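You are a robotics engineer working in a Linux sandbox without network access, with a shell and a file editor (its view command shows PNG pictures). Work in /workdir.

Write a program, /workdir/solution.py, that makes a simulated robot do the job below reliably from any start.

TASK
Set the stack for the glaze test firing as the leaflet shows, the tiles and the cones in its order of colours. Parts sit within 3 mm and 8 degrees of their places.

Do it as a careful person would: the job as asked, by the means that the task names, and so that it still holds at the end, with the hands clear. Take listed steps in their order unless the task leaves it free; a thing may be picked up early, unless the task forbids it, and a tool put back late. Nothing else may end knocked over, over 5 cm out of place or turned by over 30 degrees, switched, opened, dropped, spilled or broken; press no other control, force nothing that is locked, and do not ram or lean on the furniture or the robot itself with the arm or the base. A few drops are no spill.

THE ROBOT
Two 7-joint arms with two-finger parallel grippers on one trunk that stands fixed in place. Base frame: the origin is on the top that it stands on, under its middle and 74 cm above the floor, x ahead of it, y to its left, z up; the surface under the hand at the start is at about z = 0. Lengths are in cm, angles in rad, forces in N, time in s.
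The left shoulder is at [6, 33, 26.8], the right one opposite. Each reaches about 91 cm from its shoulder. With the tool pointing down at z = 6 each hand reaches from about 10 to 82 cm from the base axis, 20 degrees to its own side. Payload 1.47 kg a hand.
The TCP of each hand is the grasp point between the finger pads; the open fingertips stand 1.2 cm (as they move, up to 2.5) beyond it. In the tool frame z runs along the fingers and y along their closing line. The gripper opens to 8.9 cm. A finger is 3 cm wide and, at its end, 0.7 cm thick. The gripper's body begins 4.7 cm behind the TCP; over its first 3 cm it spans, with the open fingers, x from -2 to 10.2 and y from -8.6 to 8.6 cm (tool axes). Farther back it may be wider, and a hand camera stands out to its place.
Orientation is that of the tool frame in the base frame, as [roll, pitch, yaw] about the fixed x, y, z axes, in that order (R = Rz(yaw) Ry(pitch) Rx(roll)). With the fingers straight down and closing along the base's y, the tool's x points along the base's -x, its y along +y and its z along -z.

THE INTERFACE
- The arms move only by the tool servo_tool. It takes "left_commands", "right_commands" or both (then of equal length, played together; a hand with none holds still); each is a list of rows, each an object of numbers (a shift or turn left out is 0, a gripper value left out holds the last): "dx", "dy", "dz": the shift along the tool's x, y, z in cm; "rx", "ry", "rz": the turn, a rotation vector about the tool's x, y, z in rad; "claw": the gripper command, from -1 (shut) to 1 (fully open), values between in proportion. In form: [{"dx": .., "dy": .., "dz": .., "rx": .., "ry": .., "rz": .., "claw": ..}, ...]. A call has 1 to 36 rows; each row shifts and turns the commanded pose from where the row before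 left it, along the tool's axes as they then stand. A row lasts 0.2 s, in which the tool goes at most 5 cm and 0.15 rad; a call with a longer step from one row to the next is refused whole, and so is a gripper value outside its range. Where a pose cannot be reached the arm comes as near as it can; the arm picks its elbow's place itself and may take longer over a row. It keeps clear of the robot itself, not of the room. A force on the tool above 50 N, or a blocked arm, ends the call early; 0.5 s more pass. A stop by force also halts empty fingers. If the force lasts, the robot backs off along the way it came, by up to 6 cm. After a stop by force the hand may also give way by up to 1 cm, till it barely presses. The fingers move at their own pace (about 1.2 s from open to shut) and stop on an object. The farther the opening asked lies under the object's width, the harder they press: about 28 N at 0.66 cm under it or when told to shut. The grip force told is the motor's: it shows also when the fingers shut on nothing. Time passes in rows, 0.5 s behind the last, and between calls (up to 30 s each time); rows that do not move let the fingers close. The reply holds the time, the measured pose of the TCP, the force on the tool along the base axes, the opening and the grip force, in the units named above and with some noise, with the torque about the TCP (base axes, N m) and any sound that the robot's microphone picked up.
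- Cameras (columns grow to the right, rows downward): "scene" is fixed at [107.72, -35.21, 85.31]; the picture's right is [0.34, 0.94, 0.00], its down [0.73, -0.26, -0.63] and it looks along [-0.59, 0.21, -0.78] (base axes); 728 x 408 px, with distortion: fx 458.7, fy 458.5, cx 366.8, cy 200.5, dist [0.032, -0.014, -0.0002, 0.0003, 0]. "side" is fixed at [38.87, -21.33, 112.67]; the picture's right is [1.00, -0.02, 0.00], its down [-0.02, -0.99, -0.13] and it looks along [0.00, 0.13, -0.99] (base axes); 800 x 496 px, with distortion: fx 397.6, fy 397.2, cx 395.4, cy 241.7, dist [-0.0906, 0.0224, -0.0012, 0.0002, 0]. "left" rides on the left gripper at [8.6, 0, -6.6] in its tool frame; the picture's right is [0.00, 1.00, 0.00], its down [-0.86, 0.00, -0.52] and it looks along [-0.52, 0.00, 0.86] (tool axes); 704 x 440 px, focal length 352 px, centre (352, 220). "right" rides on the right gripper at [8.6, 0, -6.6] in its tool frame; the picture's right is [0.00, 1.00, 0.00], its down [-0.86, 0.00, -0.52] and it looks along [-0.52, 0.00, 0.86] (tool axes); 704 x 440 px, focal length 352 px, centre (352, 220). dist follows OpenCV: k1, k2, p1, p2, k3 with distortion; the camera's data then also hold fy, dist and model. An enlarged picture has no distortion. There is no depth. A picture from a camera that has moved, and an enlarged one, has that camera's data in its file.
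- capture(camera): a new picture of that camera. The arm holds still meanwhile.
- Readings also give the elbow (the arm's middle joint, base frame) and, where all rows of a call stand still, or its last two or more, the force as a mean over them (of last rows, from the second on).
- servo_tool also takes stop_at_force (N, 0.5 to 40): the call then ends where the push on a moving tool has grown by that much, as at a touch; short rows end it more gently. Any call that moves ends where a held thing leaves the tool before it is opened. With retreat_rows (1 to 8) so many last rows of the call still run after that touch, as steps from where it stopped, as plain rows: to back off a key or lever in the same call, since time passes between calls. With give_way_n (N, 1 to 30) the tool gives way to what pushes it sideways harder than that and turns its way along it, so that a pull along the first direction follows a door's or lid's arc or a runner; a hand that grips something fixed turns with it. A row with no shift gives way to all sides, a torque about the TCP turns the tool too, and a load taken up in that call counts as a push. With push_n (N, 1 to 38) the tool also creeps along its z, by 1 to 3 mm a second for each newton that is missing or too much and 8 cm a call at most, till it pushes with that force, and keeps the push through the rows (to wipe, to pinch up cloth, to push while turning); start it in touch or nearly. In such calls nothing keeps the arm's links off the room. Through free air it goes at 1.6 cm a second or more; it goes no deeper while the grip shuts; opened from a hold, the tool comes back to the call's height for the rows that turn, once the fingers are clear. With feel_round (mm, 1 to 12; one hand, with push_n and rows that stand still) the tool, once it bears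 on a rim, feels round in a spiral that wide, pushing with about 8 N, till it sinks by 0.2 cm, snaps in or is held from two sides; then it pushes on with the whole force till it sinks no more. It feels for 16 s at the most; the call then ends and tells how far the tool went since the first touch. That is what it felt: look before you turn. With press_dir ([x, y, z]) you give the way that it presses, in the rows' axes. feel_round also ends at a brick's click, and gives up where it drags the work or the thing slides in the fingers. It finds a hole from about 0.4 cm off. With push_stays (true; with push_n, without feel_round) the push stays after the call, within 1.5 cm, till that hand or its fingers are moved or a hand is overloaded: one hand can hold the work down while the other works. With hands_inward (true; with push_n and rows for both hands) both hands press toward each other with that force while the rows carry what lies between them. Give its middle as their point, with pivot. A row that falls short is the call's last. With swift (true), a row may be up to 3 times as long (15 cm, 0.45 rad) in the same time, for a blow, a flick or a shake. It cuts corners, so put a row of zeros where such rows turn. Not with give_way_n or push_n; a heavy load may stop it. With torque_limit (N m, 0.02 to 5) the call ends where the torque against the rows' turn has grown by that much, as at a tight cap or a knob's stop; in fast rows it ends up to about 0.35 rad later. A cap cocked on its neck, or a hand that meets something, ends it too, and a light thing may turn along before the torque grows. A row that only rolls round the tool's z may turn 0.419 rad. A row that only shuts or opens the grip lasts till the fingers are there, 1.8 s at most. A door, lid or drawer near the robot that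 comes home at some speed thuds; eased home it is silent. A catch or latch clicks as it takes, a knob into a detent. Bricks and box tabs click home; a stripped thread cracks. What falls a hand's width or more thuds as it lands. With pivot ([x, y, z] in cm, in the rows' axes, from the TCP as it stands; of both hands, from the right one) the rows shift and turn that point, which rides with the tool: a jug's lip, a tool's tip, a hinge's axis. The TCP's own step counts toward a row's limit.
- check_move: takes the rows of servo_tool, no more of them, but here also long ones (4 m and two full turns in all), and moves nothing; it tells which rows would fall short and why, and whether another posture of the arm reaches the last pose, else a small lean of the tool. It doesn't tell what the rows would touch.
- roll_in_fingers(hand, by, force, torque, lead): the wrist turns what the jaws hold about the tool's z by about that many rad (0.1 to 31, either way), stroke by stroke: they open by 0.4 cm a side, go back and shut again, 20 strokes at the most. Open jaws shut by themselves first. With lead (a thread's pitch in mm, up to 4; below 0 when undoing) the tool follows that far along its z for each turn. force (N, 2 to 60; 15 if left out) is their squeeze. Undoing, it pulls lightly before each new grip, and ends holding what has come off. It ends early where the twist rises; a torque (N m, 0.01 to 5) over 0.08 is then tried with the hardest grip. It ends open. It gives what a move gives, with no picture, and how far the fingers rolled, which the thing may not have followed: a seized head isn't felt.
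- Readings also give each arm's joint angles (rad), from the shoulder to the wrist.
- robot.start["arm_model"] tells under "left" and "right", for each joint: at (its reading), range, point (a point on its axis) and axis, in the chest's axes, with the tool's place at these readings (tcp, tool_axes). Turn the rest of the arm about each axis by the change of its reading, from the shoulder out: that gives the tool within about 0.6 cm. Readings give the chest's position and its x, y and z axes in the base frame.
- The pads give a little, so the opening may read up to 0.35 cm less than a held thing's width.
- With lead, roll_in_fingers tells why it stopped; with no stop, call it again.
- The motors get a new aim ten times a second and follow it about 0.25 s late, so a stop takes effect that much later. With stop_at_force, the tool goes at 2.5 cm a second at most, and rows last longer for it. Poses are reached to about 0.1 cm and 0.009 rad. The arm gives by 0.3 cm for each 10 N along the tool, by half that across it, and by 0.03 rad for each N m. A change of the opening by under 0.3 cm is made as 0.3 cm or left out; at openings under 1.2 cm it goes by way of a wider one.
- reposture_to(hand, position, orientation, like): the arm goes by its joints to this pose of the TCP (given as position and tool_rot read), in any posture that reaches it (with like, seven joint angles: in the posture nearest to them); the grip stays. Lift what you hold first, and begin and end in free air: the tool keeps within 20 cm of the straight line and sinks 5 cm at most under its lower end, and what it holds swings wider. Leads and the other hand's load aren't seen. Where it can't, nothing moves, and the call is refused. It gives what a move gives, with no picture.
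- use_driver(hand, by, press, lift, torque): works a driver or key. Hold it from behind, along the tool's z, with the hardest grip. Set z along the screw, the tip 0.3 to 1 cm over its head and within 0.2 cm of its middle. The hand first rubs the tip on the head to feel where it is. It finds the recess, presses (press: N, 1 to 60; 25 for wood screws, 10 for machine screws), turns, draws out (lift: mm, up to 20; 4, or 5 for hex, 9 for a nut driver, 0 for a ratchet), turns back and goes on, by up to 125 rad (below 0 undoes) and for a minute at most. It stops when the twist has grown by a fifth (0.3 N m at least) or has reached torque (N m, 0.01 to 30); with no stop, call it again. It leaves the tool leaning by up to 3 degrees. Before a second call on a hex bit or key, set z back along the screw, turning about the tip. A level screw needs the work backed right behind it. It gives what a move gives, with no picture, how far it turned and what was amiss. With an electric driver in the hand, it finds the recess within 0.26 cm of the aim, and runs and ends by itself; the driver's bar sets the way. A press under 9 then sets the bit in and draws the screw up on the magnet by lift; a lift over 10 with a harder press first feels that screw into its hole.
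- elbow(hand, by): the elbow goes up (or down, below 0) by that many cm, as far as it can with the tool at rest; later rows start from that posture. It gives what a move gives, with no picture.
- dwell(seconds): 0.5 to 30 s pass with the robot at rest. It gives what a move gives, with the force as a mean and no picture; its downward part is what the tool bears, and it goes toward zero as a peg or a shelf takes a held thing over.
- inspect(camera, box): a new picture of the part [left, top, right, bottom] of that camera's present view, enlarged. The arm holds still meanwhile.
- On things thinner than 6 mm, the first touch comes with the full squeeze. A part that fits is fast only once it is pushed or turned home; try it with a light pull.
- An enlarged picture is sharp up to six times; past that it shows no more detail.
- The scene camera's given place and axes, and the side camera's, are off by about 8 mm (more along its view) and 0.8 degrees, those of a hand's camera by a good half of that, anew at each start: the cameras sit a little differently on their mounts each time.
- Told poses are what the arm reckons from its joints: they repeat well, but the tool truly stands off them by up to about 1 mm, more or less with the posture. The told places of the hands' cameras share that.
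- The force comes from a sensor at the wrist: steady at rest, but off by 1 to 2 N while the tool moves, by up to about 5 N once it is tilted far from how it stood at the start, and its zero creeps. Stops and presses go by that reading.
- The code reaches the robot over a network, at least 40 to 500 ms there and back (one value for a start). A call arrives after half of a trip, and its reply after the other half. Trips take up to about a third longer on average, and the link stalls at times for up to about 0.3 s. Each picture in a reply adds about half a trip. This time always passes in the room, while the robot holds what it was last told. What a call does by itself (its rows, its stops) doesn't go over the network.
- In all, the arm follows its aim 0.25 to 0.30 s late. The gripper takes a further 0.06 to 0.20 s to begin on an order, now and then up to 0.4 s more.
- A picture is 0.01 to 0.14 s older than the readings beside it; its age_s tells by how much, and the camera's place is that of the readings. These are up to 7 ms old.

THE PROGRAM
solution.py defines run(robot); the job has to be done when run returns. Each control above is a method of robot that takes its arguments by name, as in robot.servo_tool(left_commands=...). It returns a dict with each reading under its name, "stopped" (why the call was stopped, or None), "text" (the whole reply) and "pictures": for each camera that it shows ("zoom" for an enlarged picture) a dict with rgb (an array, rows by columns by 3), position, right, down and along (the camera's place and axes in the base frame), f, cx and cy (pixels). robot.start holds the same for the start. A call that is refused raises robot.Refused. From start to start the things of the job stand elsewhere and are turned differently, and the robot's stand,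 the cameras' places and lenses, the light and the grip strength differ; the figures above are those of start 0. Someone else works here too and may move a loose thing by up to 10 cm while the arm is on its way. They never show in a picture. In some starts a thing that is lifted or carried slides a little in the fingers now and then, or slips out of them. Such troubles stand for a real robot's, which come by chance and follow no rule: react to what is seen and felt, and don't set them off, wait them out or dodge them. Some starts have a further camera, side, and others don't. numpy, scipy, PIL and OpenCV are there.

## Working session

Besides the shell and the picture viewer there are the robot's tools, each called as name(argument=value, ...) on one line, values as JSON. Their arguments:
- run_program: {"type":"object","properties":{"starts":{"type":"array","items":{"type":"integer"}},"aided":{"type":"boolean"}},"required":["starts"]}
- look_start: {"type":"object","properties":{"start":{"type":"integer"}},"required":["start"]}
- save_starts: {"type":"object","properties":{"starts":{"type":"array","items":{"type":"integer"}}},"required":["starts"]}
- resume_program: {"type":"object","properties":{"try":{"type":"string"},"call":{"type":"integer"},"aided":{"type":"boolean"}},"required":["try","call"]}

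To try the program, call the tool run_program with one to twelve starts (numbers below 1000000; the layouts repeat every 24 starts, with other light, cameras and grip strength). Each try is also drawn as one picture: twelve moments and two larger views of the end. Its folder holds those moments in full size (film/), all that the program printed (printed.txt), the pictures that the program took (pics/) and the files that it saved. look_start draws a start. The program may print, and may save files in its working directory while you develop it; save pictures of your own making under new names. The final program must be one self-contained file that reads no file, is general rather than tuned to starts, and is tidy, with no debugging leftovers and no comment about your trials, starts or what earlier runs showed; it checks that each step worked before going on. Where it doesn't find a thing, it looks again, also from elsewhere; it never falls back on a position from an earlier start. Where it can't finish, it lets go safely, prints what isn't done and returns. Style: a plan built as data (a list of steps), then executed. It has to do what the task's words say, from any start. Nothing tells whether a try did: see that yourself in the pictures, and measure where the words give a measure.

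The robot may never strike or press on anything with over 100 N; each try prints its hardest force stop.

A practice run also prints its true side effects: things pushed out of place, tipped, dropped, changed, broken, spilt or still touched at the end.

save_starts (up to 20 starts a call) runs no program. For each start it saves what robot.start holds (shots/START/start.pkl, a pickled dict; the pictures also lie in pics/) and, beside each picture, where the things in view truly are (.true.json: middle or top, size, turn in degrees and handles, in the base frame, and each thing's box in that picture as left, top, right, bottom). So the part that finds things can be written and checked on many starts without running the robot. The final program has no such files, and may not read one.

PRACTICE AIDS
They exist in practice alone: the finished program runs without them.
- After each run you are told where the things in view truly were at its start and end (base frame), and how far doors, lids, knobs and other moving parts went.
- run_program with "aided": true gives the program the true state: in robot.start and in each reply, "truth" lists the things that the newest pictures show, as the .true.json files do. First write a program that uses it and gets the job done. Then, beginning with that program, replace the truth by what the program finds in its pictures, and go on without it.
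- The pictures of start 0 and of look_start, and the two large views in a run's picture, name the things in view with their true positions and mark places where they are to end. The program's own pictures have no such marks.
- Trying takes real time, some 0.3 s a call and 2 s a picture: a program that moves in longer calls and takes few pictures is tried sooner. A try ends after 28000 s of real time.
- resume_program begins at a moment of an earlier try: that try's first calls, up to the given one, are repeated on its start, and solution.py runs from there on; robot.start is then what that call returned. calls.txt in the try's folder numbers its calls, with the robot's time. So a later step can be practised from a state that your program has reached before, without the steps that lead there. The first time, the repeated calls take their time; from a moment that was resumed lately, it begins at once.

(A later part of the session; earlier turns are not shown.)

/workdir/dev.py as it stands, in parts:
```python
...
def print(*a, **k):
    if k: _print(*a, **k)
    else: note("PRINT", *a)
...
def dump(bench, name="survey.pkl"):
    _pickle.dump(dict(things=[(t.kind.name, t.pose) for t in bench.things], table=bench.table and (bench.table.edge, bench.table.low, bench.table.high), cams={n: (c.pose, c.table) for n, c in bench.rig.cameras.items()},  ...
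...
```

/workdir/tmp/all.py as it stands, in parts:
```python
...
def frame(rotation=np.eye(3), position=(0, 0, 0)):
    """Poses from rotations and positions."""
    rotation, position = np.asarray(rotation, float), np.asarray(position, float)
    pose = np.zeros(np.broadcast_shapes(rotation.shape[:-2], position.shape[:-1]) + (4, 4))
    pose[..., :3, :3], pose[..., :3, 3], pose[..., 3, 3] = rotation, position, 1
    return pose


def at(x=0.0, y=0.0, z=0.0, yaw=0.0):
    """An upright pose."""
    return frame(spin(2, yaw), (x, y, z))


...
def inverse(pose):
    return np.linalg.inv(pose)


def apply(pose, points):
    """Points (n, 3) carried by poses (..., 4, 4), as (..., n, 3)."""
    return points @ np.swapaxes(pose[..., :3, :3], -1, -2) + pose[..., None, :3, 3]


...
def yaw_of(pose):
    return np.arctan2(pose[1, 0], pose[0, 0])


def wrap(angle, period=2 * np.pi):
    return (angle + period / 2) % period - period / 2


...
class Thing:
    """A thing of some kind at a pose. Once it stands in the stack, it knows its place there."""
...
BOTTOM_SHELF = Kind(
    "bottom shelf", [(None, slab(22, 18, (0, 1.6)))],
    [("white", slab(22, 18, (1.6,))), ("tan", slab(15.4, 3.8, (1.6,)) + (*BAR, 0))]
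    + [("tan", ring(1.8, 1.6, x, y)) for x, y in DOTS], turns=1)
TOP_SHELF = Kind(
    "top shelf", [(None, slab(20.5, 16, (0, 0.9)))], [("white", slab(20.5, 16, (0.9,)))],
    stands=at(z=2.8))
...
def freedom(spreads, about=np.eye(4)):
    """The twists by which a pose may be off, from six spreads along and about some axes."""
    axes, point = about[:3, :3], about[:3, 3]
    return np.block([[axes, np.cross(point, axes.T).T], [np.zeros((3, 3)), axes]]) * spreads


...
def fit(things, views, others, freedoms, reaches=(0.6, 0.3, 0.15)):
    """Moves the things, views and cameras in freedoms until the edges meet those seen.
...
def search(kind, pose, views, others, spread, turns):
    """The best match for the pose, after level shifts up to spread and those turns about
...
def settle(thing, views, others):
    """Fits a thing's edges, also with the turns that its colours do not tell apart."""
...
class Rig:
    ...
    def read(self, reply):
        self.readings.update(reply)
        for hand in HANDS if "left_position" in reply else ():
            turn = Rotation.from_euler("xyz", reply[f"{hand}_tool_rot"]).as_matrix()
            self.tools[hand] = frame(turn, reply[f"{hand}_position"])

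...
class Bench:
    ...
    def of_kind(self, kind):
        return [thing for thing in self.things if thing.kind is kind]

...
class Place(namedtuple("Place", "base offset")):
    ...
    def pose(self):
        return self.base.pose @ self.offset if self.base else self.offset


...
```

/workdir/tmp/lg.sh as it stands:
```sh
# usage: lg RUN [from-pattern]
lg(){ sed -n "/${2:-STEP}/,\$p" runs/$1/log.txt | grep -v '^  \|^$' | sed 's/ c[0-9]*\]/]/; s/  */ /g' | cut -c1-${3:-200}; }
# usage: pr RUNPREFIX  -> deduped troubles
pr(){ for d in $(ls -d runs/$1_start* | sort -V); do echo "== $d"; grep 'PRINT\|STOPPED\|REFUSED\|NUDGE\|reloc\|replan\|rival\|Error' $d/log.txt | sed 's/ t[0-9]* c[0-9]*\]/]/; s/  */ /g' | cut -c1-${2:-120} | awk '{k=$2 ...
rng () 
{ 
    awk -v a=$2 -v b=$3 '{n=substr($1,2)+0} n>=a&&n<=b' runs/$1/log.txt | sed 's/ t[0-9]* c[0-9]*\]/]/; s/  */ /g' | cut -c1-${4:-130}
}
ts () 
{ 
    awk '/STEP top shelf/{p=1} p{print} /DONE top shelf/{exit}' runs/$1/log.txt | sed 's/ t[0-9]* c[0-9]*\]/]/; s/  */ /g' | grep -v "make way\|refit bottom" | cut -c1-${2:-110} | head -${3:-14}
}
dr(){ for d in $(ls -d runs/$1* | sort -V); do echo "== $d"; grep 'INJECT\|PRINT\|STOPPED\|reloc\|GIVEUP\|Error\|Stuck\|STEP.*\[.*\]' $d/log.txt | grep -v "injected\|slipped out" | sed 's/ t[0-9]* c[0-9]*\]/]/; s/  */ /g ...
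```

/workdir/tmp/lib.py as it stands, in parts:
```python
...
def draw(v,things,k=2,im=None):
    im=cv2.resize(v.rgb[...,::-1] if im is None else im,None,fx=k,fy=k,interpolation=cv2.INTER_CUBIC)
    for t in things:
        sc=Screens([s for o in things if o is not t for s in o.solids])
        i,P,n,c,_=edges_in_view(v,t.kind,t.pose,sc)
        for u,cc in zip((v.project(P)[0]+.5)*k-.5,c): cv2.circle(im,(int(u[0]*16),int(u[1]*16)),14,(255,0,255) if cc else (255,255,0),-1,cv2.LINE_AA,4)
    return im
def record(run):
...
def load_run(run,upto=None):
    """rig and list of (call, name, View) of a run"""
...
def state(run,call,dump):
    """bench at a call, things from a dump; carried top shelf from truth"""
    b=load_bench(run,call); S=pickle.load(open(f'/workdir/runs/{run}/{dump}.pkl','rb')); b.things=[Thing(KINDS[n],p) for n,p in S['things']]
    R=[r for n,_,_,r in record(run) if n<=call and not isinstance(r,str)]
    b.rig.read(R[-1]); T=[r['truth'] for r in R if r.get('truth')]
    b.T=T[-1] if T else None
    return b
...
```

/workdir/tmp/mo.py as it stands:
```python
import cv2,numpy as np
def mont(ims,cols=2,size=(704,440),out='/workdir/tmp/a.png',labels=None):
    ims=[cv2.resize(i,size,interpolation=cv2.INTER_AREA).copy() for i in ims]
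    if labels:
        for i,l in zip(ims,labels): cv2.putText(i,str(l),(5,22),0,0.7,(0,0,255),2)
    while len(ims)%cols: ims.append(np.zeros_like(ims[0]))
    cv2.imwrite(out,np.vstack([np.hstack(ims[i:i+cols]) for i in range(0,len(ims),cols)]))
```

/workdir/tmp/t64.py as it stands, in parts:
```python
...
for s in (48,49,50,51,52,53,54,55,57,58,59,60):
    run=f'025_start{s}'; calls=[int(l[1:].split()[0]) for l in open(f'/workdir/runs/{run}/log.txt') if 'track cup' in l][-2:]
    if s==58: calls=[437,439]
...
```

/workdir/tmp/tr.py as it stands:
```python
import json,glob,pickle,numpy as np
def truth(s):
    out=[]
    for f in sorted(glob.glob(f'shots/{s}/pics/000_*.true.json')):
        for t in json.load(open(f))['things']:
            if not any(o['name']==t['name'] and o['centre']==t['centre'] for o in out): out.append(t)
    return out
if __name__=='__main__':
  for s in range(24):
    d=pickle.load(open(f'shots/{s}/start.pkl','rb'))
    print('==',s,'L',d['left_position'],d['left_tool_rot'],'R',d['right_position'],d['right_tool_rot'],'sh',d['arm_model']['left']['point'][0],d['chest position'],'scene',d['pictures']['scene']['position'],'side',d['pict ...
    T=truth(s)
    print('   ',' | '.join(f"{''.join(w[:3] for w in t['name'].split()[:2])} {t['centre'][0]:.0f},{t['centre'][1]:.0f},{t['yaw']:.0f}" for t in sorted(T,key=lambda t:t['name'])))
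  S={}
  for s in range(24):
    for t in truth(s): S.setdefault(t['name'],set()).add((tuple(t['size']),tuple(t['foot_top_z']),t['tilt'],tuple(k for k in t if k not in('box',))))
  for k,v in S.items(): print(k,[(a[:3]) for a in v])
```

```bash
cd /workdir; cat tmp/lib.py; cat dev.py; . tmp/lg.sh; rng 026_start69 326 362 150
```

```text
import glob,pickle,time,sys,json
sys.path.insert(0,'/workdir/tmp')
from mo import mont
from tr import truth
exec(compile(''.join(open(f).read() for f in sorted(glob.glob('/workdir/src/*.py'))),'/workdir/tmp/all.py','exec'))
open('/workdir/tmp/all.py','w').write(''.join(open(f).read() for f in sorted(glob.glob('/workdir/src/*.py'))))
np.set_printoptions(precision=3,suppress=True,linewidth=170,legacy="1.25")
def note(*a): print(*a)
NAMES={'marked bottom shelf':BOTTOM_SHELF,'spigot prop':PROP,'prop extension':EXTENSION,'slotted tile setter':SETTER,'thin top shelf':TOP_SHELF,'cone plaque':PLAQUE,'trial cup':CUP}
NAMES.update({f'{c} trial tile':k for c,k in TILES.items()});NAMES.update({f'{c} witness cone':k for c,k in CONES.items()})
def true_things(T):
    out=[]
    for t in T:
        k=NAMES[t['name']];c=t['centre']
        P=at(c[0],c[1],t['foot_top_z'][0],np.radians(t['yaw']))
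        out.append(Thing(k,P))
    return out
def start(s): return pickle.load(open(f'/workdir/shots/{s}/start.pkl','rb'))
def screens_of(st):
    C=[];R=[];S=[]
    for h in HANDS:
        a=Arm(st,h);q=np.array(st[h+'_joint angles'])*a.sign;c,T=a.spheres(q[None]);C.append(c[0]);R.append(a.radii)
        S+=[s.moved(T[0]) for s in finger_solids(8.9)+HAND_SOLIDS[:2]]
    return Screens(S,np.vstack(C),np.concatenate(R))
PAL=dict(table=(60,110,60),white=(255,255,255),cream=(150,220,240),tan=(60,140,200),brown=(30,50,100),orange=(0,100,255),red=(0,0,200),green=(0,220,0),blue=(255,0,0),yellow=(0,240,240),pink=(200,100,255),grey=(128,128,128),teal=(160,160,0),black=(0,0,0))
def classes(v):
    im=np.zeros(v.bins.shape+(3,))
    for c in COLOURS: im+=CHANCES[c][v.bins][...,None]*PAL[c]
    return im.astype(np.uint8)
def draw(v,things,k=2,im=None):
    im=cv2.resize(v.rgb[...,::-1] if im is None else im,None,fx=k,fy=k,interpolation=cv2.INTER_CUBIC)
    for t in things:
        sc=Screens([s for o in things if o is not t for s in o.solids])
        i,P,n,c,_=edges_in_view(v,t.kind,t.pose,sc)
        for u,cc in zip((v.project(P)[0]+.5)*k-.5,c): cv2.circle(im,(int(u[0]*16),int(u[1]*16)),14,(255,0,255) if cc else (255,255,0),-1,cv2.LINE_AA,4)
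    return im
def record(run):
    out=[];n=0
    with open(f'/workdir/runs/{run}/rec.pkl','rb') as f:
        while True:
            try: name,k,r=pickle.load(f)
            except Exception: return out
            if name!='start' and not isinstance(r,str): n+=1
            out.append((n,name,k,r))

class FakeRobot:
    class Refused(Exception): pass
    def __init__(s,st): s.start=st
def load_run(run,upto=None):
    """rig and list of (call, name, View) of a run"""
    rec=record(run); st=dict(rec[0][3])
    files=sorted(glob.glob(f'/workdir/runs/{run}/pics/*.png'),key=lambda f:int(f.split('/')[-1].split('_')[0]))
    for n in st['pictures']: st['pictures'][n]['rgb']=cv2.imread(f'/workdir/runs/{run}/pics/000_{n}.png')[...,::-1].copy()
    files=[f for f in files if not f.split('/')[-1].startswith('000')]
    rig=Rig(FakeRobot(st)); out=[(0,n,rig.view(n,st['pictures'][n])) for n in rig.cameras]
    for n,name,k,r in rec[1:]:
        if isinstance(r,str): continue
        if upto is not None and n>upto: break
        rig.read(r)
        for cam,p in r.get('pictures',{}).items():
            f=files.pop(0); p['rgb']=cv2.imread(f)[...,::-1].copy()
            out.append((n,k['camera'],rig.view(k['camera'],p)))
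    for name,c in rig.cameras.items(): c.balance([v for _,m,v in out if m==name])
    return rig,out
KINDS={k.name:k for k in [BOTTOM_SHELF,LEAFLET,RACK,CONE_STAND,SHELF_REST,*LOOSE_KINDS]}
def true_pose(t):
    k=NAMES[t['name']];c=t['centre'];P=at(c[0],c[1],t['foot_top_z'][0],np.radians(t['yaw']))
    return k,P
def load_bench(run,upto=None,survey=None):
    rig,vs=load_run(run,upto); keep=dict(rig.tools); b=Bench(rig); rig.tools=keep; S=pickle.load(open(f'/workdir/runs/{survey or run}/survey.pkl','rb'))
    b.things=[Thing(KINDS[n],p) for n,p in S['things']]; b.table=Table(*S['table']); b.floor=0.
    for n,(p,t) in S['cams'].items(): rig.cameras[n].pose=p; rig.cameras[n].table=t
    b.views=[v for _,_,v in vs]; b.first_views={n:v for _,n,v in vs[:3]}
    for v,p in zip(b.views,S['views']): v.pose=p
    return b
def layout(s):
    S=pickle.load(open(f'/workdir/tmp/lay/{s}.pkl','rb')); rig=Rig(FakeRobot(start(s))); b=Bench(rig); rig.read(S['readings'])
    b.things=[Thing(KINDS[n],p) for n,p in S['things']]; b.table=Table(*S['table']); b.floor=0.
    return b
_layout=layout
def layout(s):
    b=_layout(s)
    for t in b.things: t.pose[2,3]=t.kind.stands[2,3]
    return b
LAY=[s for s in range(24) if s!=22]
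def plan(b):
    B=b.of_kind(BOTTOM_SHELF)[0].pose
    P=[(SETTER,at(*BAR,1.6))]+[(TILES[c],at(*BAR,1.6)@at(*s,.6)) for c,s in zip(('blue','green','red'),SLOTS)]+[(PROP,at(*d,1.6)) for d in DOTS]+[(EXTENSION,at(*d,6.6)) for d in DOTS]+[(TOP_SHELF,at(z=9.4)),(PLAQUE,at(-2,-3.6,10.3))]+[(CONES[c],at(-2,-3.6,10.3)@at(*s,.5)) for c,s in zip(('yellow','pink','grey'),SOCKETS)]+[(CUP,at(2,3,10.3))]
    return [(k,B@p) for k,p in P]
def stage(s,name,skip=0):
    b=layout(s);done=[]
    for k,goal in plan(b):
        th=[t for t in b.of_kind(k) if t not in done][0];done.append(th)
        if k.name==name:
            if not skip: return b,th,goal,done
            skip-=1
        th.pose=goal
def off(t): return ''
def state(run,call,dump):
    """bench at a call, things from a dump; carried top shelf from truth"""
    b=load_bench(run,call); S=pickle.load(open(f'/workdir/runs/{run}/{dump}.pkl','rb')); b.things=[Thing(KINDS[n],p) for n,p in S['things']]
    R=[r for n,_,_,r in record(run) if n<=call and not isinstance(r,str)]
    b.rig.read(R[-1]); T=[r['truth'] for r in R if r.get('truth')]
    b.T=T[-1] if T else None
    return b
def hold(b,hand,kind=TOP_SHELF):
    th=b.of_kind(kind)[0]; b.things.remove(th); t=[t for t in b.T if NAMES.get(t['name']) is kind][0]
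    th.pose=inverse(b.rig.tool(hand))@at(*t['centre'][:2],t['centre'][2]-kind.height/2,np.radians(t['yaw'])); b.rig.loads[hand]=th


import pickle as _pickle, time as _time, traceback as _tb
_log = open("log.txt", "w", buffering=1)
_now = {"n": 0, "t": 0}
np.set_printoptions(precision=3, suppress=True, linewidth=200, legacy="1.25")
def note(*a): print(f"[{_now['n']} t{_now['t']:.0f} c{_time.process_time():.0f}]", *a, file=_log)
_print = print
def print(*a, **k):
    if k: _print(*a, **k)
    else: note("PRINT", *a)
_NAMES = {'marked bottom shelf': BOTTOM_SHELF, 'spigot prop': PROP, 'prop extension': EXTENSION, 'slotted tile setter': SETTER, 'thin top shelf': TOP_SHELF, 'cone plaque': PLAQUE, 'trial cup': CUP}
_NAMES.update({f'{c} trial tile': k for c, k in TILES.items()}); _NAMES.update({f'{c} witness cone': k for c, k in CONES.items()})
def off(thing):
    """estimate minus truth"""
    T = [t for t in _now.get("truth") or [] if _NAMES.get(t["name"]) is thing.kind]
    if not T: return ""
    c = apply(thing.pose, thing.kind.corners); mid = thing.middle
    mids = [mid] if thing.kind.turns != 3 else [mid + (thing.pose @ at(yaw=a))[:3, 1] * 0.26 for a in (0, 2.094, 4.189)]
    t, m = min(((t, m) for t in T for m in mids), key=lambda p: length(p[1] - p[0]["centre"]))
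    ya = np.degrees(wrap(yaw_of(thing.pose) - np.radians(t["yaw"]), 2 * np.pi / thing.kind.turns)) if thing.kind.turns else 0
    return f"ERR{(m - t['centre']).round(2)} {ya:.1f}"
def dump(bench, name="survey.pkl"):
    _pickle.dump(dict(things=[(t.kind.name, t.pose) for t in bench.things], table=bench.table and (bench.table.edge, bench.table.low, bench.table.high), cams={n: (c.pose, c.table) for n, c in bench.rig.cameras.items()}, views=[v.pose for v in bench.views]), open(name, "wb"))
_run = run
def run(robot):
    rec = open("rec.pkl", "wb")
    def strip(r): return {k: ({n: {a: b for a, b in p.items() if a != "rgb"} for n, p in v.items()} if k == "pictures" else v) for k, v in r.items()}
    _pickle.dump(("start", {}, strip(robot.start)), rec)
    class Spy:
        Refused = robot.Refused; start = robot.start
        def __getattr__(self, name):
            def f(**k):
                try: r = getattr(robot, name)(**k)
                except robot.Refused as e:
                    _pickle.dump((name, k, str(e)), rec); rec.flush(); note("REFUSED", name, e); raise
                _now["n"] += 1; _now["t"] = r.get("t", _now["t"]); _now["truth"] = r.get("truth", _now.get("truth"))
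                _pickle.dump((name, k, strip(r)), rec); rec.flush()
                if r.get("stopped") and "as much as was asked" not in r["stopped"]: note("STOPPED", name, r["stopped"])
                return r
            return f
    t = _time.time()
    try: _run(Spy())
    except Exception:
        note(_tb.format_exc()); _print(_tb.format_exc().splitlines()[-1])
    _print(f"sim {_now['t']:.0f} real {_time.time() - t:.0f} cpu {_time.process_time():.0f} calls {_now['n']}")


# ---- injected drops
DROP = 0.0
_fault = {"rng": None, "done": set(), "armed": None}
def _drop(rig, hand, what):
    load = rig.loads[hand]
    note("INJECT", what, load.kind.name, (rig.tool(hand) @ load.pose)[:3, 3].round(1))
    rig.jaws(hand, min(rig.width(hand) + 1.6, FULL_OPENING)); rig.call("dwell", seconds=0.5); rig.jaws(hand, 0)
    raise Trouble("the held thing left the tool (injected)")
_pick = Handler.pick
def _pick2(self, thing, leg):
    if _fault["rng"] is None: _fault["rng"] = np.random.default_rng(int(abs(self.rig.robot.start["left_position"][0]) * 1e3) + SALT)
    rng = _fault["rng"]; first = thing not in _fault["done"]; _fault["done"].add(thing)
    if not first or rng.random() > DROP * WEIGHT.get(thing.kind.name.split()[-1], 1): return _pick(self, thing, leg)
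    if rng.random() < TRAVEL:
        _pick(self, thing, leg); _fault["armed"] = rng.uniform(0.2, 1); return
    shift = self.grasp(thing, leg)
    if shift is None: return
    way = shift @ leg.station.loaded; high = rng.uniform(3, 8)
    path = [between(a, b, n / 5) for a, b in itertools.pairwise(way) for n in range(1, 6)]
    self.reach(leg.hand, [p for p in path if p[2, 3] < way[0][2, 3] + high] or path[:1], 0.8)
    _drop(self.rig, leg.hand, "lift")
Handler.pick = _pick2
_travel = Bench.travel
def _travel2(self, hand, route):
    if _fault["armed"] and self.rig.loads[hand]:
        path = np.array([self.rig.posture(hand), *route]); x = _fault["armed"] * len(route); _fault["armed"] = None; n = min(int(x), len(route) - 1)
        _travel(self, hand, [*route[:n], path[n] + (x - n) * (path[n + 1] - path[n])])
        _drop(self.rig, hand, "travel")
    return _travel(self, hand, route)
Bench.travel = _travel2
_do = Job.do
def _do2(self, step):
    try: _do(self, step)
    except (Stuck, Trouble) as e:
        if not DROP or getattr(step, "kind", None) in (SETTER, PROP, EXTENSION, TOP_SHELF, PLAQUE): raise
        note("GIVEUP", step.name, e)
        for h in HANDS:
            if self.rig.loads[h]: raise
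        if hasattr(step, "kind"): self.skip = getattr(self, "skip", []) + [step.name]
Job.do = _do2
_check = Job.check
Job.check = lambda self, c: _check(self, c._replace(steps=[s for s in c.steps if s.name not in getattr(self, "skip", [])]))
SALT, TRAVEL, WEIGHT = 0, 0.25, {"shelf": 0.7, "prop": 0.6, "extension": 0.5, "tile": 1.2, "cone": 1.2, "cup": 1.5}
[326] both 0.91 [-0.7, -0.4, -0.3]
[328] put right 4 1 
[328] make way left [2.] [26.]
[331] hover 0 [-0.08 0.09]
[345] refit bottom shelf 0.56 1111 [-0.06 0.05] ERR[-0.05 0.01 0. ] -0.1
[345] round 3 [('bot', 0.9, 680), ('top', 0.54, 517)] ERR[-0.04 -0.01 0. ] 0.0 ERR[-0.17 0.67 -0.01] 0.0
[345] hover 1 [-0.11 0.11]
[346] hover 2 [-0.08 0.02]
[347] down (0, 0) -0.02 True [-1.8, -0.6, 1.3]
[359] refit bottom shelf 0.55 517 [ 0.08 -0.06] ERR[ 0.04 -0.07 0. ] -0.0
[359] round 3 [('bot', 0.89, 365), ('top', 0.98, 447)] ERR[ 0. -0.05 0. ] -0.0 ERR[ 0.01 -0.07 -0.05] 0.1
[359] DONE top shelf [2.17]
[359] NUDGE top shelf 2.17 right 4
```

```bash
cd /workdir/tmp; cat > t70.py <<'E'
from lib import *
run='026_start69'
b=state(run,345,'after_check of the lower level')
rig,vs=load_run(run,345)
calls=[n for n,_,_ in vs]
views=[v for v,n in zip(b.views,calls) if 331<n<=345]
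print([n for n in calls if n>300])
for v in views: v.screens=v.bare
top=b.of_kind(TOP_SHELF)[0]; b.things.remove(top)
B=b.of_kind(BOTTOM_SHELF)[0]
R={n:r for n,_,_,r in record(run) if not isinstance(r,str)}
for n in sorted(R):
    if 298<=n<=360 and R[n].get('truth'):
        t=[t for t in R[n]['truth'] if 'top shelf' in t['name']]
        h='right'
        if t: print(n,t[0]['centre'],t[0]['yaw'],np.round(R[n].get('right_position',[0]),2),np.round(R[n].get('left_position',[0]),2))
print(B.pose[:3,3],np.degrees(yaw_of(B.pose)))
held=Thing(TOP_SHELF,B.pose@at(z=10.4))
ims=[draw(v,[held],1) for v in views]
cv2.imwrite('a.png',np.vstack([np.hstack(ims[:2]),np.hstack([ims[2],ims[2]*0])]))
pickle.dump(None,open('x.pkl','wb'))
t=Thing(TOP_SHELF,held.pose); print('settle',settle(t,views,b.things),t.pose[:3,3])
sc,t=search(TOP_SHELF,held.pose,views,b.things,3.5,[-.15,0,.15]); print('search',sc,t.pose[:3,3],np.degrees(yaw_of(t.pose))); print(settle(t,views,b.things),t.pose[:3,3])
E
python t70.py
```

```text
[339, 342, 345]
298 [67.8, 7.6, 3.3] -17.0 [0] [0]
299 [67.8, 7.6, 3.3] -17.0 [58.85  7.51  4.06] [71.52  6.43 23.13]
300 [67.8, 7.6, 3.3] -17.0 [59.03  7.46  4.18] [71.52  6.43 23.13]
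301 [68.4, 7.4, 3.5] -18.0 [59.08  7.66  4.59] [71.52  6.43 23.14]
302 [68.1, 7.4, 15.3] -17.0 [57.99  7.69 15.78] [71.52  6.43 23.12]
303 [67.8, 7.6, 16.1] -17.0 [57.69  7.89 16.24] [71.52  6.42 23.12]
304 [67.8, 7.6, 16.1] -17.0 [57.68  7.92 16.26] [66.74 31.93 33.74]
305 [48.1, -42.9, 24.2] -114.0 [ 49.74 -32.89  24.48] [66.76 31.88 33.74]
306 [13.6, -55.7, 9.6] 119.0 [ 21.15 -63.24   9.9 ] [66.74 31.91 33.75]
307 [41.1, -19.4, 32.1] 115.0 [ 48.37 -27.13  32.28] [66.73 31.93 33.74]
308 [46.7, -22.2, 37.8] 103.0 [ 52.26 -31.23  38.02] [66.74 31.92 33.74]
309 [46.7, -22.1, 31.9] 103.0 [ 52.22 -31.19  32.03] [66.73 31.94 33.73]
310 [46.7, -22.1, 31.9] 103.0 [ 52.22 -31.16  32.04] [66.73 31.95 33.72]
311 [46.7, -22.1, 31.9] 103.0 [ 52.22 -31.17  32.04] [52.15  0.91 29.47]
312 [46.7, -22.1, 31.9] 103.0 [ 52.22 -31.16  32.03] [49.37 -4.85 32.15]
313 [46.7, -22.1, 31.9] 103.0 [ 52.22 -31.17  32.04] [46.07 -9.79 31.98]
314 [46.7, -22.1, 31.9] 103.0 [ 52.22 -31.16  32.04] [ 44.41 -12.26  32.02]
315 [46.7, -22.1, 32.0] 103.0 [ 52.22 -31.16  32.07] [ 44.42 -12.25  31.99]
316 [46.7, -22.1, 31.7] 103.0 [ 52.21 -31.14  32.05] [ 44.42 -12.25  31.91]
317 [46.7, -22.1, 31.7] 103.0 [ 53.15 -40.06  32.1 ] [ 44.42 -12.24  31.91]
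318 [46.7, -22.1, 31.7] 103.0 [ 35.96 -68.42  40.16] [ 44.4  -12.27  31.91]
319 [70.6, -13.4, 19.1] 156.0 [ 35.96 -68.43  40.16] [61.34 -9.28 19.44]
320 [52.8, -26.0, 28.7] 158.0 [ 36.   -68.41  40.14] [ 43.45 -22.1   29.02]
321 [52.8, -26.1, 22.9] 158.0 [ 36.   -68.42  40.14] [ 43.46 -22.21  23.03]
322 [52.8, -26.1, 23.0] 158.0 [ 36.   -68.42  40.14] [ 43.46 -22.21  23.03]
323 [52.8, -26.1, 23.0] 158.0 [ 45.39 -38.06  23.08] [ 43.46 -22.22  23.04]
324 [52.8, -26.1, 22.9] 158.0 [ 48.38 -32.91  23.08] [ 43.47 -22.2   23.03]
325 [52.8, -26.1, 23.0] 158.0 [ 49.9  -30.24  23.01] [ 43.46 -22.21  23.03]
326 [52.8, -26.1, 23.1] 158.0 [ 49.89 -30.26  23.06] [ 43.46 -22.23  23.08]
327 [52.8, -26.1, 22.9] 158.0 [ 49.89 -30.27  22.99] [ 43.44 -22.21  23.06]
328 [52.8, -26.1, 22.9] 158.0 [ 49.9  -30.27  22.99] [ 40.26 -13.77  22.97]
329 [52.8, -26.1, 22.9] 158.0 [ 49.9  -30.27  22.99] [ 39.36 -16.16  42.42]
330 [52.8, -26.1, 22.9] 158.0 [ 49.9  -30.28  22.98] [67.   28.28 26.77]
331 [40.6, -1.6, 15.8] -173.0 [40.06 -6.64 15.87] [66.92 28.17 26.72]
332 [40.6, -1.6, 10.8] -173.0 [40.04 -6.64 10.85] [66.92 28.16 26.72]
333 [40.6, -1.6, 10.8] -173.0 [40.04 -6.64 10.87] [17.3   3.7  22.56]
334 [40.6, -1.6, 10.8] -173.0 [40.04 -6.63 10.86] [24.04 11.79 22.46]
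335 [40.6, -1.6, 10.8] -173.0 [40.05 -6.64 10.87] [25.62 15.98 24.21]
336 [40.6, -1.6, 10.8] -173.0 [40.04 -6.64 10.87] [18.46 17.92 27.49]
337 [40.6, -1.6, 10.8] -173.0 [40.04 -6.64 10.87] [25.99  9.01 22.27]
338 [40.6, -1.6, 10.8] -173.0 [40.05 -6.64 10.86] [33.59 18.77 26.95]
339 [40.6, -1.6, 10.8] -173.0 [0] [0]
340 [40.6, -1.6, 10.8] -173.0 [40.05 -6.64 10.87] [41.45 -0.06 38.49]
341 [40.6, -1.6, 10.8] -173.0 [40.05 -6.64 10.87] [54.49 -0.88 31.67]
342 [40.6, -1.6, 10.8] -173.0 [0] [0]
343 [40.6, -1.6, 10.8] -173.0 [40.04 -6.64 10.86] [53.41 10.43 24.63]
344 [40.6, -1.6, 10.8] -173.0 [40.04 -6.63 10.86] [51.72 17.65 29.34]
345 [40.6, -1.6, 10.8] -173.0 [0] [0]
346 [40.5, -1.5, 10.8] -173.0 [40.01 -6.54 10.84] [51.73 17.64 29.33]
347 [40.5, -1.5, 9.9] -173.0 [40.01 -6.58  9.83] [51.73 17.64 29.33]
348 [40.5, -1.5, 9.9] -173.0 [40.02 -6.56  9.83] [51.73 17.64 29.33]
349 [40.5, -1.5, 9.9] -173.0 [39.89 -6.49  9.73] [51.73 17.64 29.33]
350 [40.5, -1.5, 9.9] -173.0 [ 39.92 -15.5    9.73] [51.73 17.64 29.33]
351 [40.5, -1.5, 9.9] -173.0 [ 39.91 -15.48   9.72] [43.77 -1.8  31.27]
352 [40.5, -1.5, 9.9] -173.0 [0] [0]
353 [40.5, -1.5, 9.9] -173.0 [ 39.92 -15.46   9.72] [54.98  6.51 22.4 ]
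354 [40.5, -1.5, 9.9] -173.0 [ 39.91 -15.48   9.72] [48.94 -4.2  34.28]
355 [40.5, -1.5, 9.9] -173.0 [0] [0]
356 [40.5, -1.5, 9.9] -173.0 [ 39.91 -15.47   9.72] [20.64 16.59 20.14]
357 [40.5, -1.5, 9.9] -173.0 [ 39.91 -15.48   9.72] [14.45 14.13 22.86]
358 [40.5, -1.5, 9.9] -173.0 [ 39.91 -15.48   9.73] [32.88  8.39 30.6 ]
359 [40.5, -1.5, 9.9] -173.0 [0] [0]
360 [40.5, -1.5, 9.9] -173.0 [ 39.91 -15.48   9.72] [32.86  8.39 30.59]
[40.016  0.456  0.   ] 0.037131970299277846
settle Support(share=0.4062464926018539, count=507) [40.363 -0.18  10.4  ]
search 0.7740847688369018 [40.483 -1.644 10.4  ] 8.631498897261627
Support(share=0.7273382817639168, count=506) [40.487 -1.634 10.4  ]
```

```bash
cd /workdir; for d in runs/019_* runs/022_* runs/025_* runs/026_*; do [ -f $d/log.txt ] || continue; echo -n "$(basename $d): "; awk '/STEP top shelf/{p=1} p&&/handover/{printf "H "} p&&/round 3/{match($0,/\(.top., [0-9.]+/); printf "%s ", substr($0,RSTART+8,RLENGTH-8)} p&&/hover 1/{printf "%s%s%s%s ", $6,$7,$8,$9} /DONE top shelf/{print $NF; exit} END{if(!p)print ""}' $d/log.txt; done | cut -c1-110 | pr -2 -t -w 170; . tmp/lg.sh; ts 026_start61 140 20
```

```text
019_start10: 0.94 [-0.070.22] 0.98 [0.07]					     025_start50: H 0.95 [-0.590.05] 0.95 [0.07]
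019_start11: 0.97 [0.020.12] 0.98 [0.12]					     025_start51: H 0.91 [-0.22-0.04] 0.98 [0.06]
019_start12: 0.96 [-0.370.27] 0.97 [0.05]					     025_start52: 0.96 [-0.16-0.08] 0.96 [0.04]
019_start16: 0.98 [0.140.21] 0.96 [0.13]					     025_start53: 0.93 [-0.13-0.04] 0.96 [0.02]
019_start18:									     025_start54: 0.95 [-0.080.] 0.89 [0.06]
019_start19: H 0.94 [-0.28-0.32] 0.95 [0.08]					     025_start55: H 0.98 [0.220.17] 0.97 [0.01]
019_start20: 0.96 [0.04-0.15] 0.97 [0.04]					     025_start57: 0.98 [-0.150.14] 0.96 [0.16]
019_start22: 0.97 [-0.03-0.26] 0.96 [0.08]					     025_start58: 0.97 [0.010.01] 0.95 [0.03]
019_start23: H H H H 0.97 [-0.11-0.18] 0.95 [0.05]				     025_start59: 0.97 [0.080.35] 0.91 [0.01]
019_start3: H 0.96 [-0.12-0.05] 0.94 [0.1]					     025_start60: 0.91 [-0.090.15] 0.92 [0.11]
019_start8:									     026_start56: 0.97 [0.4-0.6] 0.98 [0.14]
019_start9: 0.95 [-0.01-0.02] 0.95 [0.14]					     026_start61: 0.55 [-0.04-0.15] 0.94 [0.5]
022_start25:									     026_start62: H 0.97 [-0.34-0.07] 0.94 [0.08]
022_start26: H 0.98 [-0.09-0.05] 0.97 [0.08]					     026_start63: H 0.96 [-0.17-0.14] 0.92 [0.11]
022_start28: 0.98 [-0.12-0.05] 0.97 [0.12]					     026_start64: 0.96 [0.250.09] 0.98 [0.16]
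022_start29:									     026_start65: 0.96 [0.330.25] 0.96 [0.05]
022_start30: 022_start31: 022_start33: 0.95 [0.07-0.06] 0.89 [0.07]		     026_start66: H 0.87 [-0.120.14] 0.94 [0.14]
022_start38: H 0.96 [0.19-0.28] 0.95 [0.05]					     026_start67: H 0.93 [-0.10.15] 0.94 [0.13]
022_start39:									     026_start68: 0.97 [0.020.] 0.97 [0.03]
022_start41: H 0.96 [-0.350.08] 0.97 [0.04]					     026_start69: H H 0.54 [-0.110.11] 0.98 [2.17]
025_start48: 0.97 [0.050.26] 0.96 [0.1]						     026_start70: 0.95 [0.0.11] 0.94 [0.04]
025_start49: 0.96 [-0.130.02] 0.95 [0.13]					     026_start71: H H H 0.98 [-0.010.27] 0.97 [0.02]
[270] STEP top shelf right 19 direct
[273] track top shelf 0.86 0.86 361 [ 0.06 -0.01] ERR[-0. -0.05 -0.05] 0.1
[275] track top shelf 0.76 0.7 335 [0.03 0.03] ERR[ 0.03 -0.02 -0.05] 0.2
[277] gripped 4.29 20.0 [-0.01 0. 0.06] [-1.8, 0.1, 3.0]
[279] put right 12 4 
[283] hover 0 [-0.02 -0.02]
[291] round 3 [('bot', 0.85, 404), ('top', 0.55, 433)] ERR[-0.12 0.02 0. ] 0.3 ERR[ 0.38 -0.35 0.76] -2.5
[292] hover 1 [-0.04 -0.15]
[293] hover 2 [ 0.02 -0.02]
[294] down (0, 0) 0.22 True [0.1, 0.7, -3.3]
[304] round 3 [('bot', 0.86, 655), ('top', 0.94, 465)] ERR[-0.1 0.03 0. ] 0.3 ERR[-0.11 -0. -0.05] 0.2
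[304] DONE top shelf [0.5]
```

```bash
cd /workdir/tmp; python - <<'E'
from lib import *
run='026_start61'
R={n:r for n,_,_,r in record(run) if not isinstance(r,str)}
for n in sorted(R):
    if 276<=n<=298 and R[n].get('truth') and 'right_position' in R[n]:
        t=[t for t in R[n]['truth'] if 'top shelf' in t['name']][0]
        T=frame(Rotation.from_euler('xyz',R[n]['right_tool_rot']).as_matrix(),R[n]['right_position'])
        print(n,t['centre'],t['yaw'],t['foot_top_z'],'in tool',apply(inverse(T),np.array([t['centre']]))[0].round(2),'tool z',T[:3,2].round(2),'y',T[:3,1].round(2),R[n]['right_width'],R[n]['right_wrist_torque'])
E
```

```text
276 [68.0, 5.7, 3.3] -6.0 [2.8, 3.7] in tool [0.02 5.96 5.4 ] tool z [ 0.57 -0.06 -0.82] y [ 0.81 -0.08  0.57] 5.72 [0.0, -0.03, -0.01]
277 [68.6, 5.7, 3.4] -6.0 [2.6, 4.2] in tool [-0.03  6.19  6.  ] tool z [ 0.59 -0.06 -0.81] y [ 0.8  -0.08  0.59] 4.29 [-0.17, -0.65, -0.07]
278 [68.1, 5.6, 15.3] -5.0 [14.3, 16.4] in tool [ 0.02 -0.4  10.4 ] tool z [ 1.   -0.1  -0.02] y [0.02 0.   1.  ] 0.97 [0.06, 0.42, -0.03]
279 [67.9, 5.8, 15.9] -6.0 [15.0, 16.7] in tool [ 0.08 -0.4  10.36] tool z [ 0.99 -0.1  -0.  ] y [0. 0. 1.] 0.97 [0.08, 0.44, -0.01]
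280 [67.9, 5.8, 15.9] -6.0 [15.0, 16.7] in tool [ 0.08 -0.4  10.36] tool z [ 0.99 -0.1  -0.  ] y [0. 0. 1.] 0.97 [0.07, 0.43, 0.01]
281 [58.9, -6.0, 21.4] -27.0 [20.4, 22.4] in tool [ 0.11 -0.48 10.41] tool z [ 0.89 -0.45  0.  ] y [-0.01 -0.01  1.  ] 0.97 [0.23, 0.4, -0.03]
282 [26.4, -22.5, 18.6] -161.0 [17.2, 20.0] in tool [ 0.17 -0.61 10.35] tool z [-0.95 -0.31 -0.02] y [-0.03  0.    1.  ] 0.99 [0.19, -0.44, 0.03]
283 [45.5, 3.7, 14.8] 92.0 [13.4, 16.3] in tool [ 0.29 -0.77 10.38] tool z [-0.01  1.   -0.02] y [0.01 0.02 1.  ] 1.03 [-0.48, -0.03, 0.08]
284 [45.5, 3.8, 10.4] 92.0 [9.3, 11.5] in tool [ 0.32 -0.65 10.36] tool z [-0.01  1.    0.01] y [-0.01 -0.01  1.  ] 1.03 [-0.44, -0.03, 0.04]
285 [45.5, 3.8, 10.3] 92.0 [9.2, 11.4] in tool [ 0.31 -0.75 10.37] tool z [-0.01  1.    0.01] y [-0.01 -0.01  1.  ] 1.03 [-0.43, -0.03, 0.05]
286 [45.5, 3.8, 10.3] 92.0 [9.2, 11.5] in tool [ 0.31 -0.75 10.37] tool z [-0.01  1.    0.01] y [-0.01 -0.01  1.  ] 1.03 [-0.41, -0.03, 0.07]
288 [45.5, 3.8, 10.3] 92.0 [9.2, 11.5] in tool [ 0.31 -0.75 10.37] tool z [-0.01  1.    0.01] y [-0.01 -0.01  1.  ] 1.03 [-0.46, -0.03, 0.05]
290 [45.5, 3.8, 10.3] 92.0 [9.2, 11.5] in tool [ 0.32 -0.75 10.38] tool z [-0.01  1.    0.01] y [-0.01 -0.01  1.  ] 1.03 [-0.44, -0.03, 0.04]
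292 [45.5, 3.8, 10.3] 92.0 [9.2, 11.5] in tool [ 0.32 -0.75 10.37] tool z [-0.01  1.    0.01] y [-0.01 -0.01  1.  ] 1.03 [-0.44, -0.03, 0.05]
293 [45.5, 3.6, 10.3] 92.0 [9.4, 11.3] in tool [ 0.25 -0.63 10.31] tool z [-0.01  1.    0.01] y [-0.   -0.01  1.  ] 0.99 [-0.27, -0.07, 0.07]
294 [45.5, 3.6, 9.9] 92.0 [9.4, 10.3] in tool [ 0.26 -0.16 10.31] tool z [-0.01  1.    0.01] y [ 0.   -0.01  1.  ] 0.92 [-0.04, -0.07, 0.04]
295 [45.5, 3.6, 9.9] 92.0 [9.4, 10.3] in tool [ 0.26 -0.16 10.31] tool z [-0.01  1.    0.01] y [-0.   -0.01  1.  ] 0.92 [-0.09, -0.07, 0.04]
296 [45.5, 3.6, 9.9] 92.0 [9.4, 10.3] in tool [ 0.29 -0.06 10.3 ] tool z [-0.01  1.    0.01] y [-0.   -0.01  1.  ] 2.29 [0.12, 0.0, -0.02]
297 [45.5, 3.6, 9.9] 92.0 [9.4, 10.3] in tool [ 0.24 -0.03 19.37] tool z [-0.01  1.    0.  ] y [-0. -0.  1.] 2.29 [0.07, -0.01, 0.06]
298 [45.5, 3.6, 9.9] 92.0 [9.4, 10.3] in tool [ 0.24 -0.03 19.33] tool z [-0.01  1.    0.  ] y [-0. -0.  1.] 2.29 [0.08, -0.01, 0.07]
```

```bash
cd /workdir/tmp; cat > t71.py <<'E'
from lib import *
import re
def go(run):
    L=open(f'/workdir/runs/{run}/log.txt').read().splitlines()
    i=[n for n,l in enumerate(L) if 'STEP top shelf' in l]
    if not i: return
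    j=[n for n,l in enumerate(L) if n>i[0] and 'round 3' in l and 'top' in l][0]
    c1=int(L[j][1:].split()[0]); c0=max(int(l[1:].split()[0]) for l in L[:j] if 'hover 0' in l)
    b=state(run,c1,'after_check of the lower level'); rig,vs=load_run(run,c1)
    views=[v for v,(n,_,_) in zip(b.views,vs) if c0<n<=c1]
    for v in views: v.screens=v.bare
    top=b.of_kind(TOP_SHELF)[0]; b.things.remove(top); B=b.of_kind(BOTTOM_SHELF)[0]
    t=[t for t in b.T if 'top shelf' in t['name']][0]; rng=np.random.default_rng(1)
    out=run[:3]+run[9:]
    for nv,slide in ((3,0),(3,2.8),(1,2.8),(2,2.8)):
        a=rng.uniform(0,7); held=Thing(TOP_SHELF,at(slide*np.cos(a),slide*np.sin(a))@B.pose@at(z=10.4,yaw=slide*rng.uniform(-.05,.05)))
        if slide and '69' in run: held.pose=B.pose@at(z=10.4)
        V=views[:nv]
        sc,f=search(TOP_SHELF,held.pose,V,b.things,3.5,[-.15,0,.15])
        held.pose=f.pose
        k=1 if nv>1 else .3
        s=fit([held],V,b.things,{held:freedom((.6,.6,.4*k,.04*k,.04*k,.06))},(1.2,.8,.5,.3,.15,.15))[held]
        e=held.middle-t['centre']
        out+=f' | {s.share:.2f} {e.round(1)} {np.degrees(wrap(yaw_of(held.pose)-np.radians(t["yaw"]),np.pi)):.0f}'
        if not slide: out+=f' tilt {np.ptp(apply(held.pose,TOP_SHELF.corners)[:,2]):.1f}/{t["foot_top_z"][1]-t["foot_top_z"][0]:.1f}'
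    print(re.sub(' +',' ',out),flush=True)
for r in sys.argv[1:]: go(r)
E
(python t71.py 026_start{61,69,56,62,63,64} > o1.txt 2>&1 &); python t71.py 026_start{65,66,67,68,70,71} > o2.txt 2>&1; sleep 8; cat o1.txt o2.txt
```

```text
02661 | 0.95 [-0.1 -0.1 0.1] 0 tilt 2.2/2.3 | 0.95 [-0.1 -0.1 0.1] 0 | 0.83 [-0. -0.4 0.3] -1 | 0.97 [-0.1 -0.1 0.1] 0
02669 | 0.93 [-0.1 0. -0. ] 0 tilt 1.4/1.4 | 0.93 [-0.1 0. -0. ] 0 | 0.97 [-0.1 -0. -0. ] 0 | 0.94 [-0.1 0. -0. ] 0
02656 | 0.87 [-0.1 -0.1 0. ] 0 tilt 1.8/1.9 | 0.87 [-0.1 -0.1 0. ] 0 | 0.81 [-0.4 -0.6 0.4] 1 | 0.93 [-0.1 0. -0. ] 0
02662 | 0.94 [-0.1 -0. 0.1] 1 tilt 1.5/1.3 | 0.94 [-0.1 -0. 0.1] 1 | 0.92 [-0.2 -0. 0.1] 1 | 0.95 [-0.1 -0. 0. ] 1
02663 | 0.92 [ 0. -0.1 0.1] -0 tilt 1.2/1.3 | 0.92 [ 0. -0.1 0.1] -0 | 0.96 [-0.1 -0.1 0. ] -0 | 0.93 [-0. -0.1 0.1] -0
02664 | 0.96 [ 0.1 -0.1 -0.1] 0 tilt 1.4/1.4 | 0.96 [ 0.1 -0.1 -0.1] 0 | 0.90 [-0.2 -0.1 0.1] -1 | 0.94 [ 0.1 -0. -0.1] 0
02665 | 0.90 [-0.1 -0. 0. ] 0 tilt 1.2/1.2 | 0.90 [-0.1 -0. 0. ] 0 | 0.96 [-0.1 -0.1 0.1] 0 | 0.88 [-0.1 -0. 0.1] 0
02666 | 0.83 [-0. -0. -0.1] 0 tilt 1.3/1.3 | 0.83 [-0. -0. -0.1] 0 | 0.81 [-0.1 -0. 0. ] -0 | 0.37 [ 0.1 -1.3 0. ] 0
02667 | 0.90 [ 0. -0.1 0. ] -0 tilt 1.2/1.2 | 0.90 [ 0. -0.1 0. ] -0 | 0.90 [ 0. -0. 0.] -0 | 0.89 [ 0. -0. -0.] -0
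02668 | 0.92 [-0.2 0. 0.1] 0 tilt 1.3/1.3 | 0.92 [-0.2 0. 0.1] 0 | 0.98 [-0.1 0.1 0.1] 0 | 0.90 [-0.1 0. 0.1] 0
02670 | 0.93 [0. 0.1 0. ] -0 tilt 1.3/1.3 | 0.93 [0. 0.1 0. ] -0 | 0.97 [-0. 0.1 0.1] -0 | 0.92 [0. 0.1 0.1] -0
02671 | 0.94 [0. 0. 0.] -0 tilt 1.2/1.2 | 0.94 [0. 0. 0.] -0 | 0.96 [0. 0. 0.] -0 | 0.93 [0. 0. 0.] -0
```

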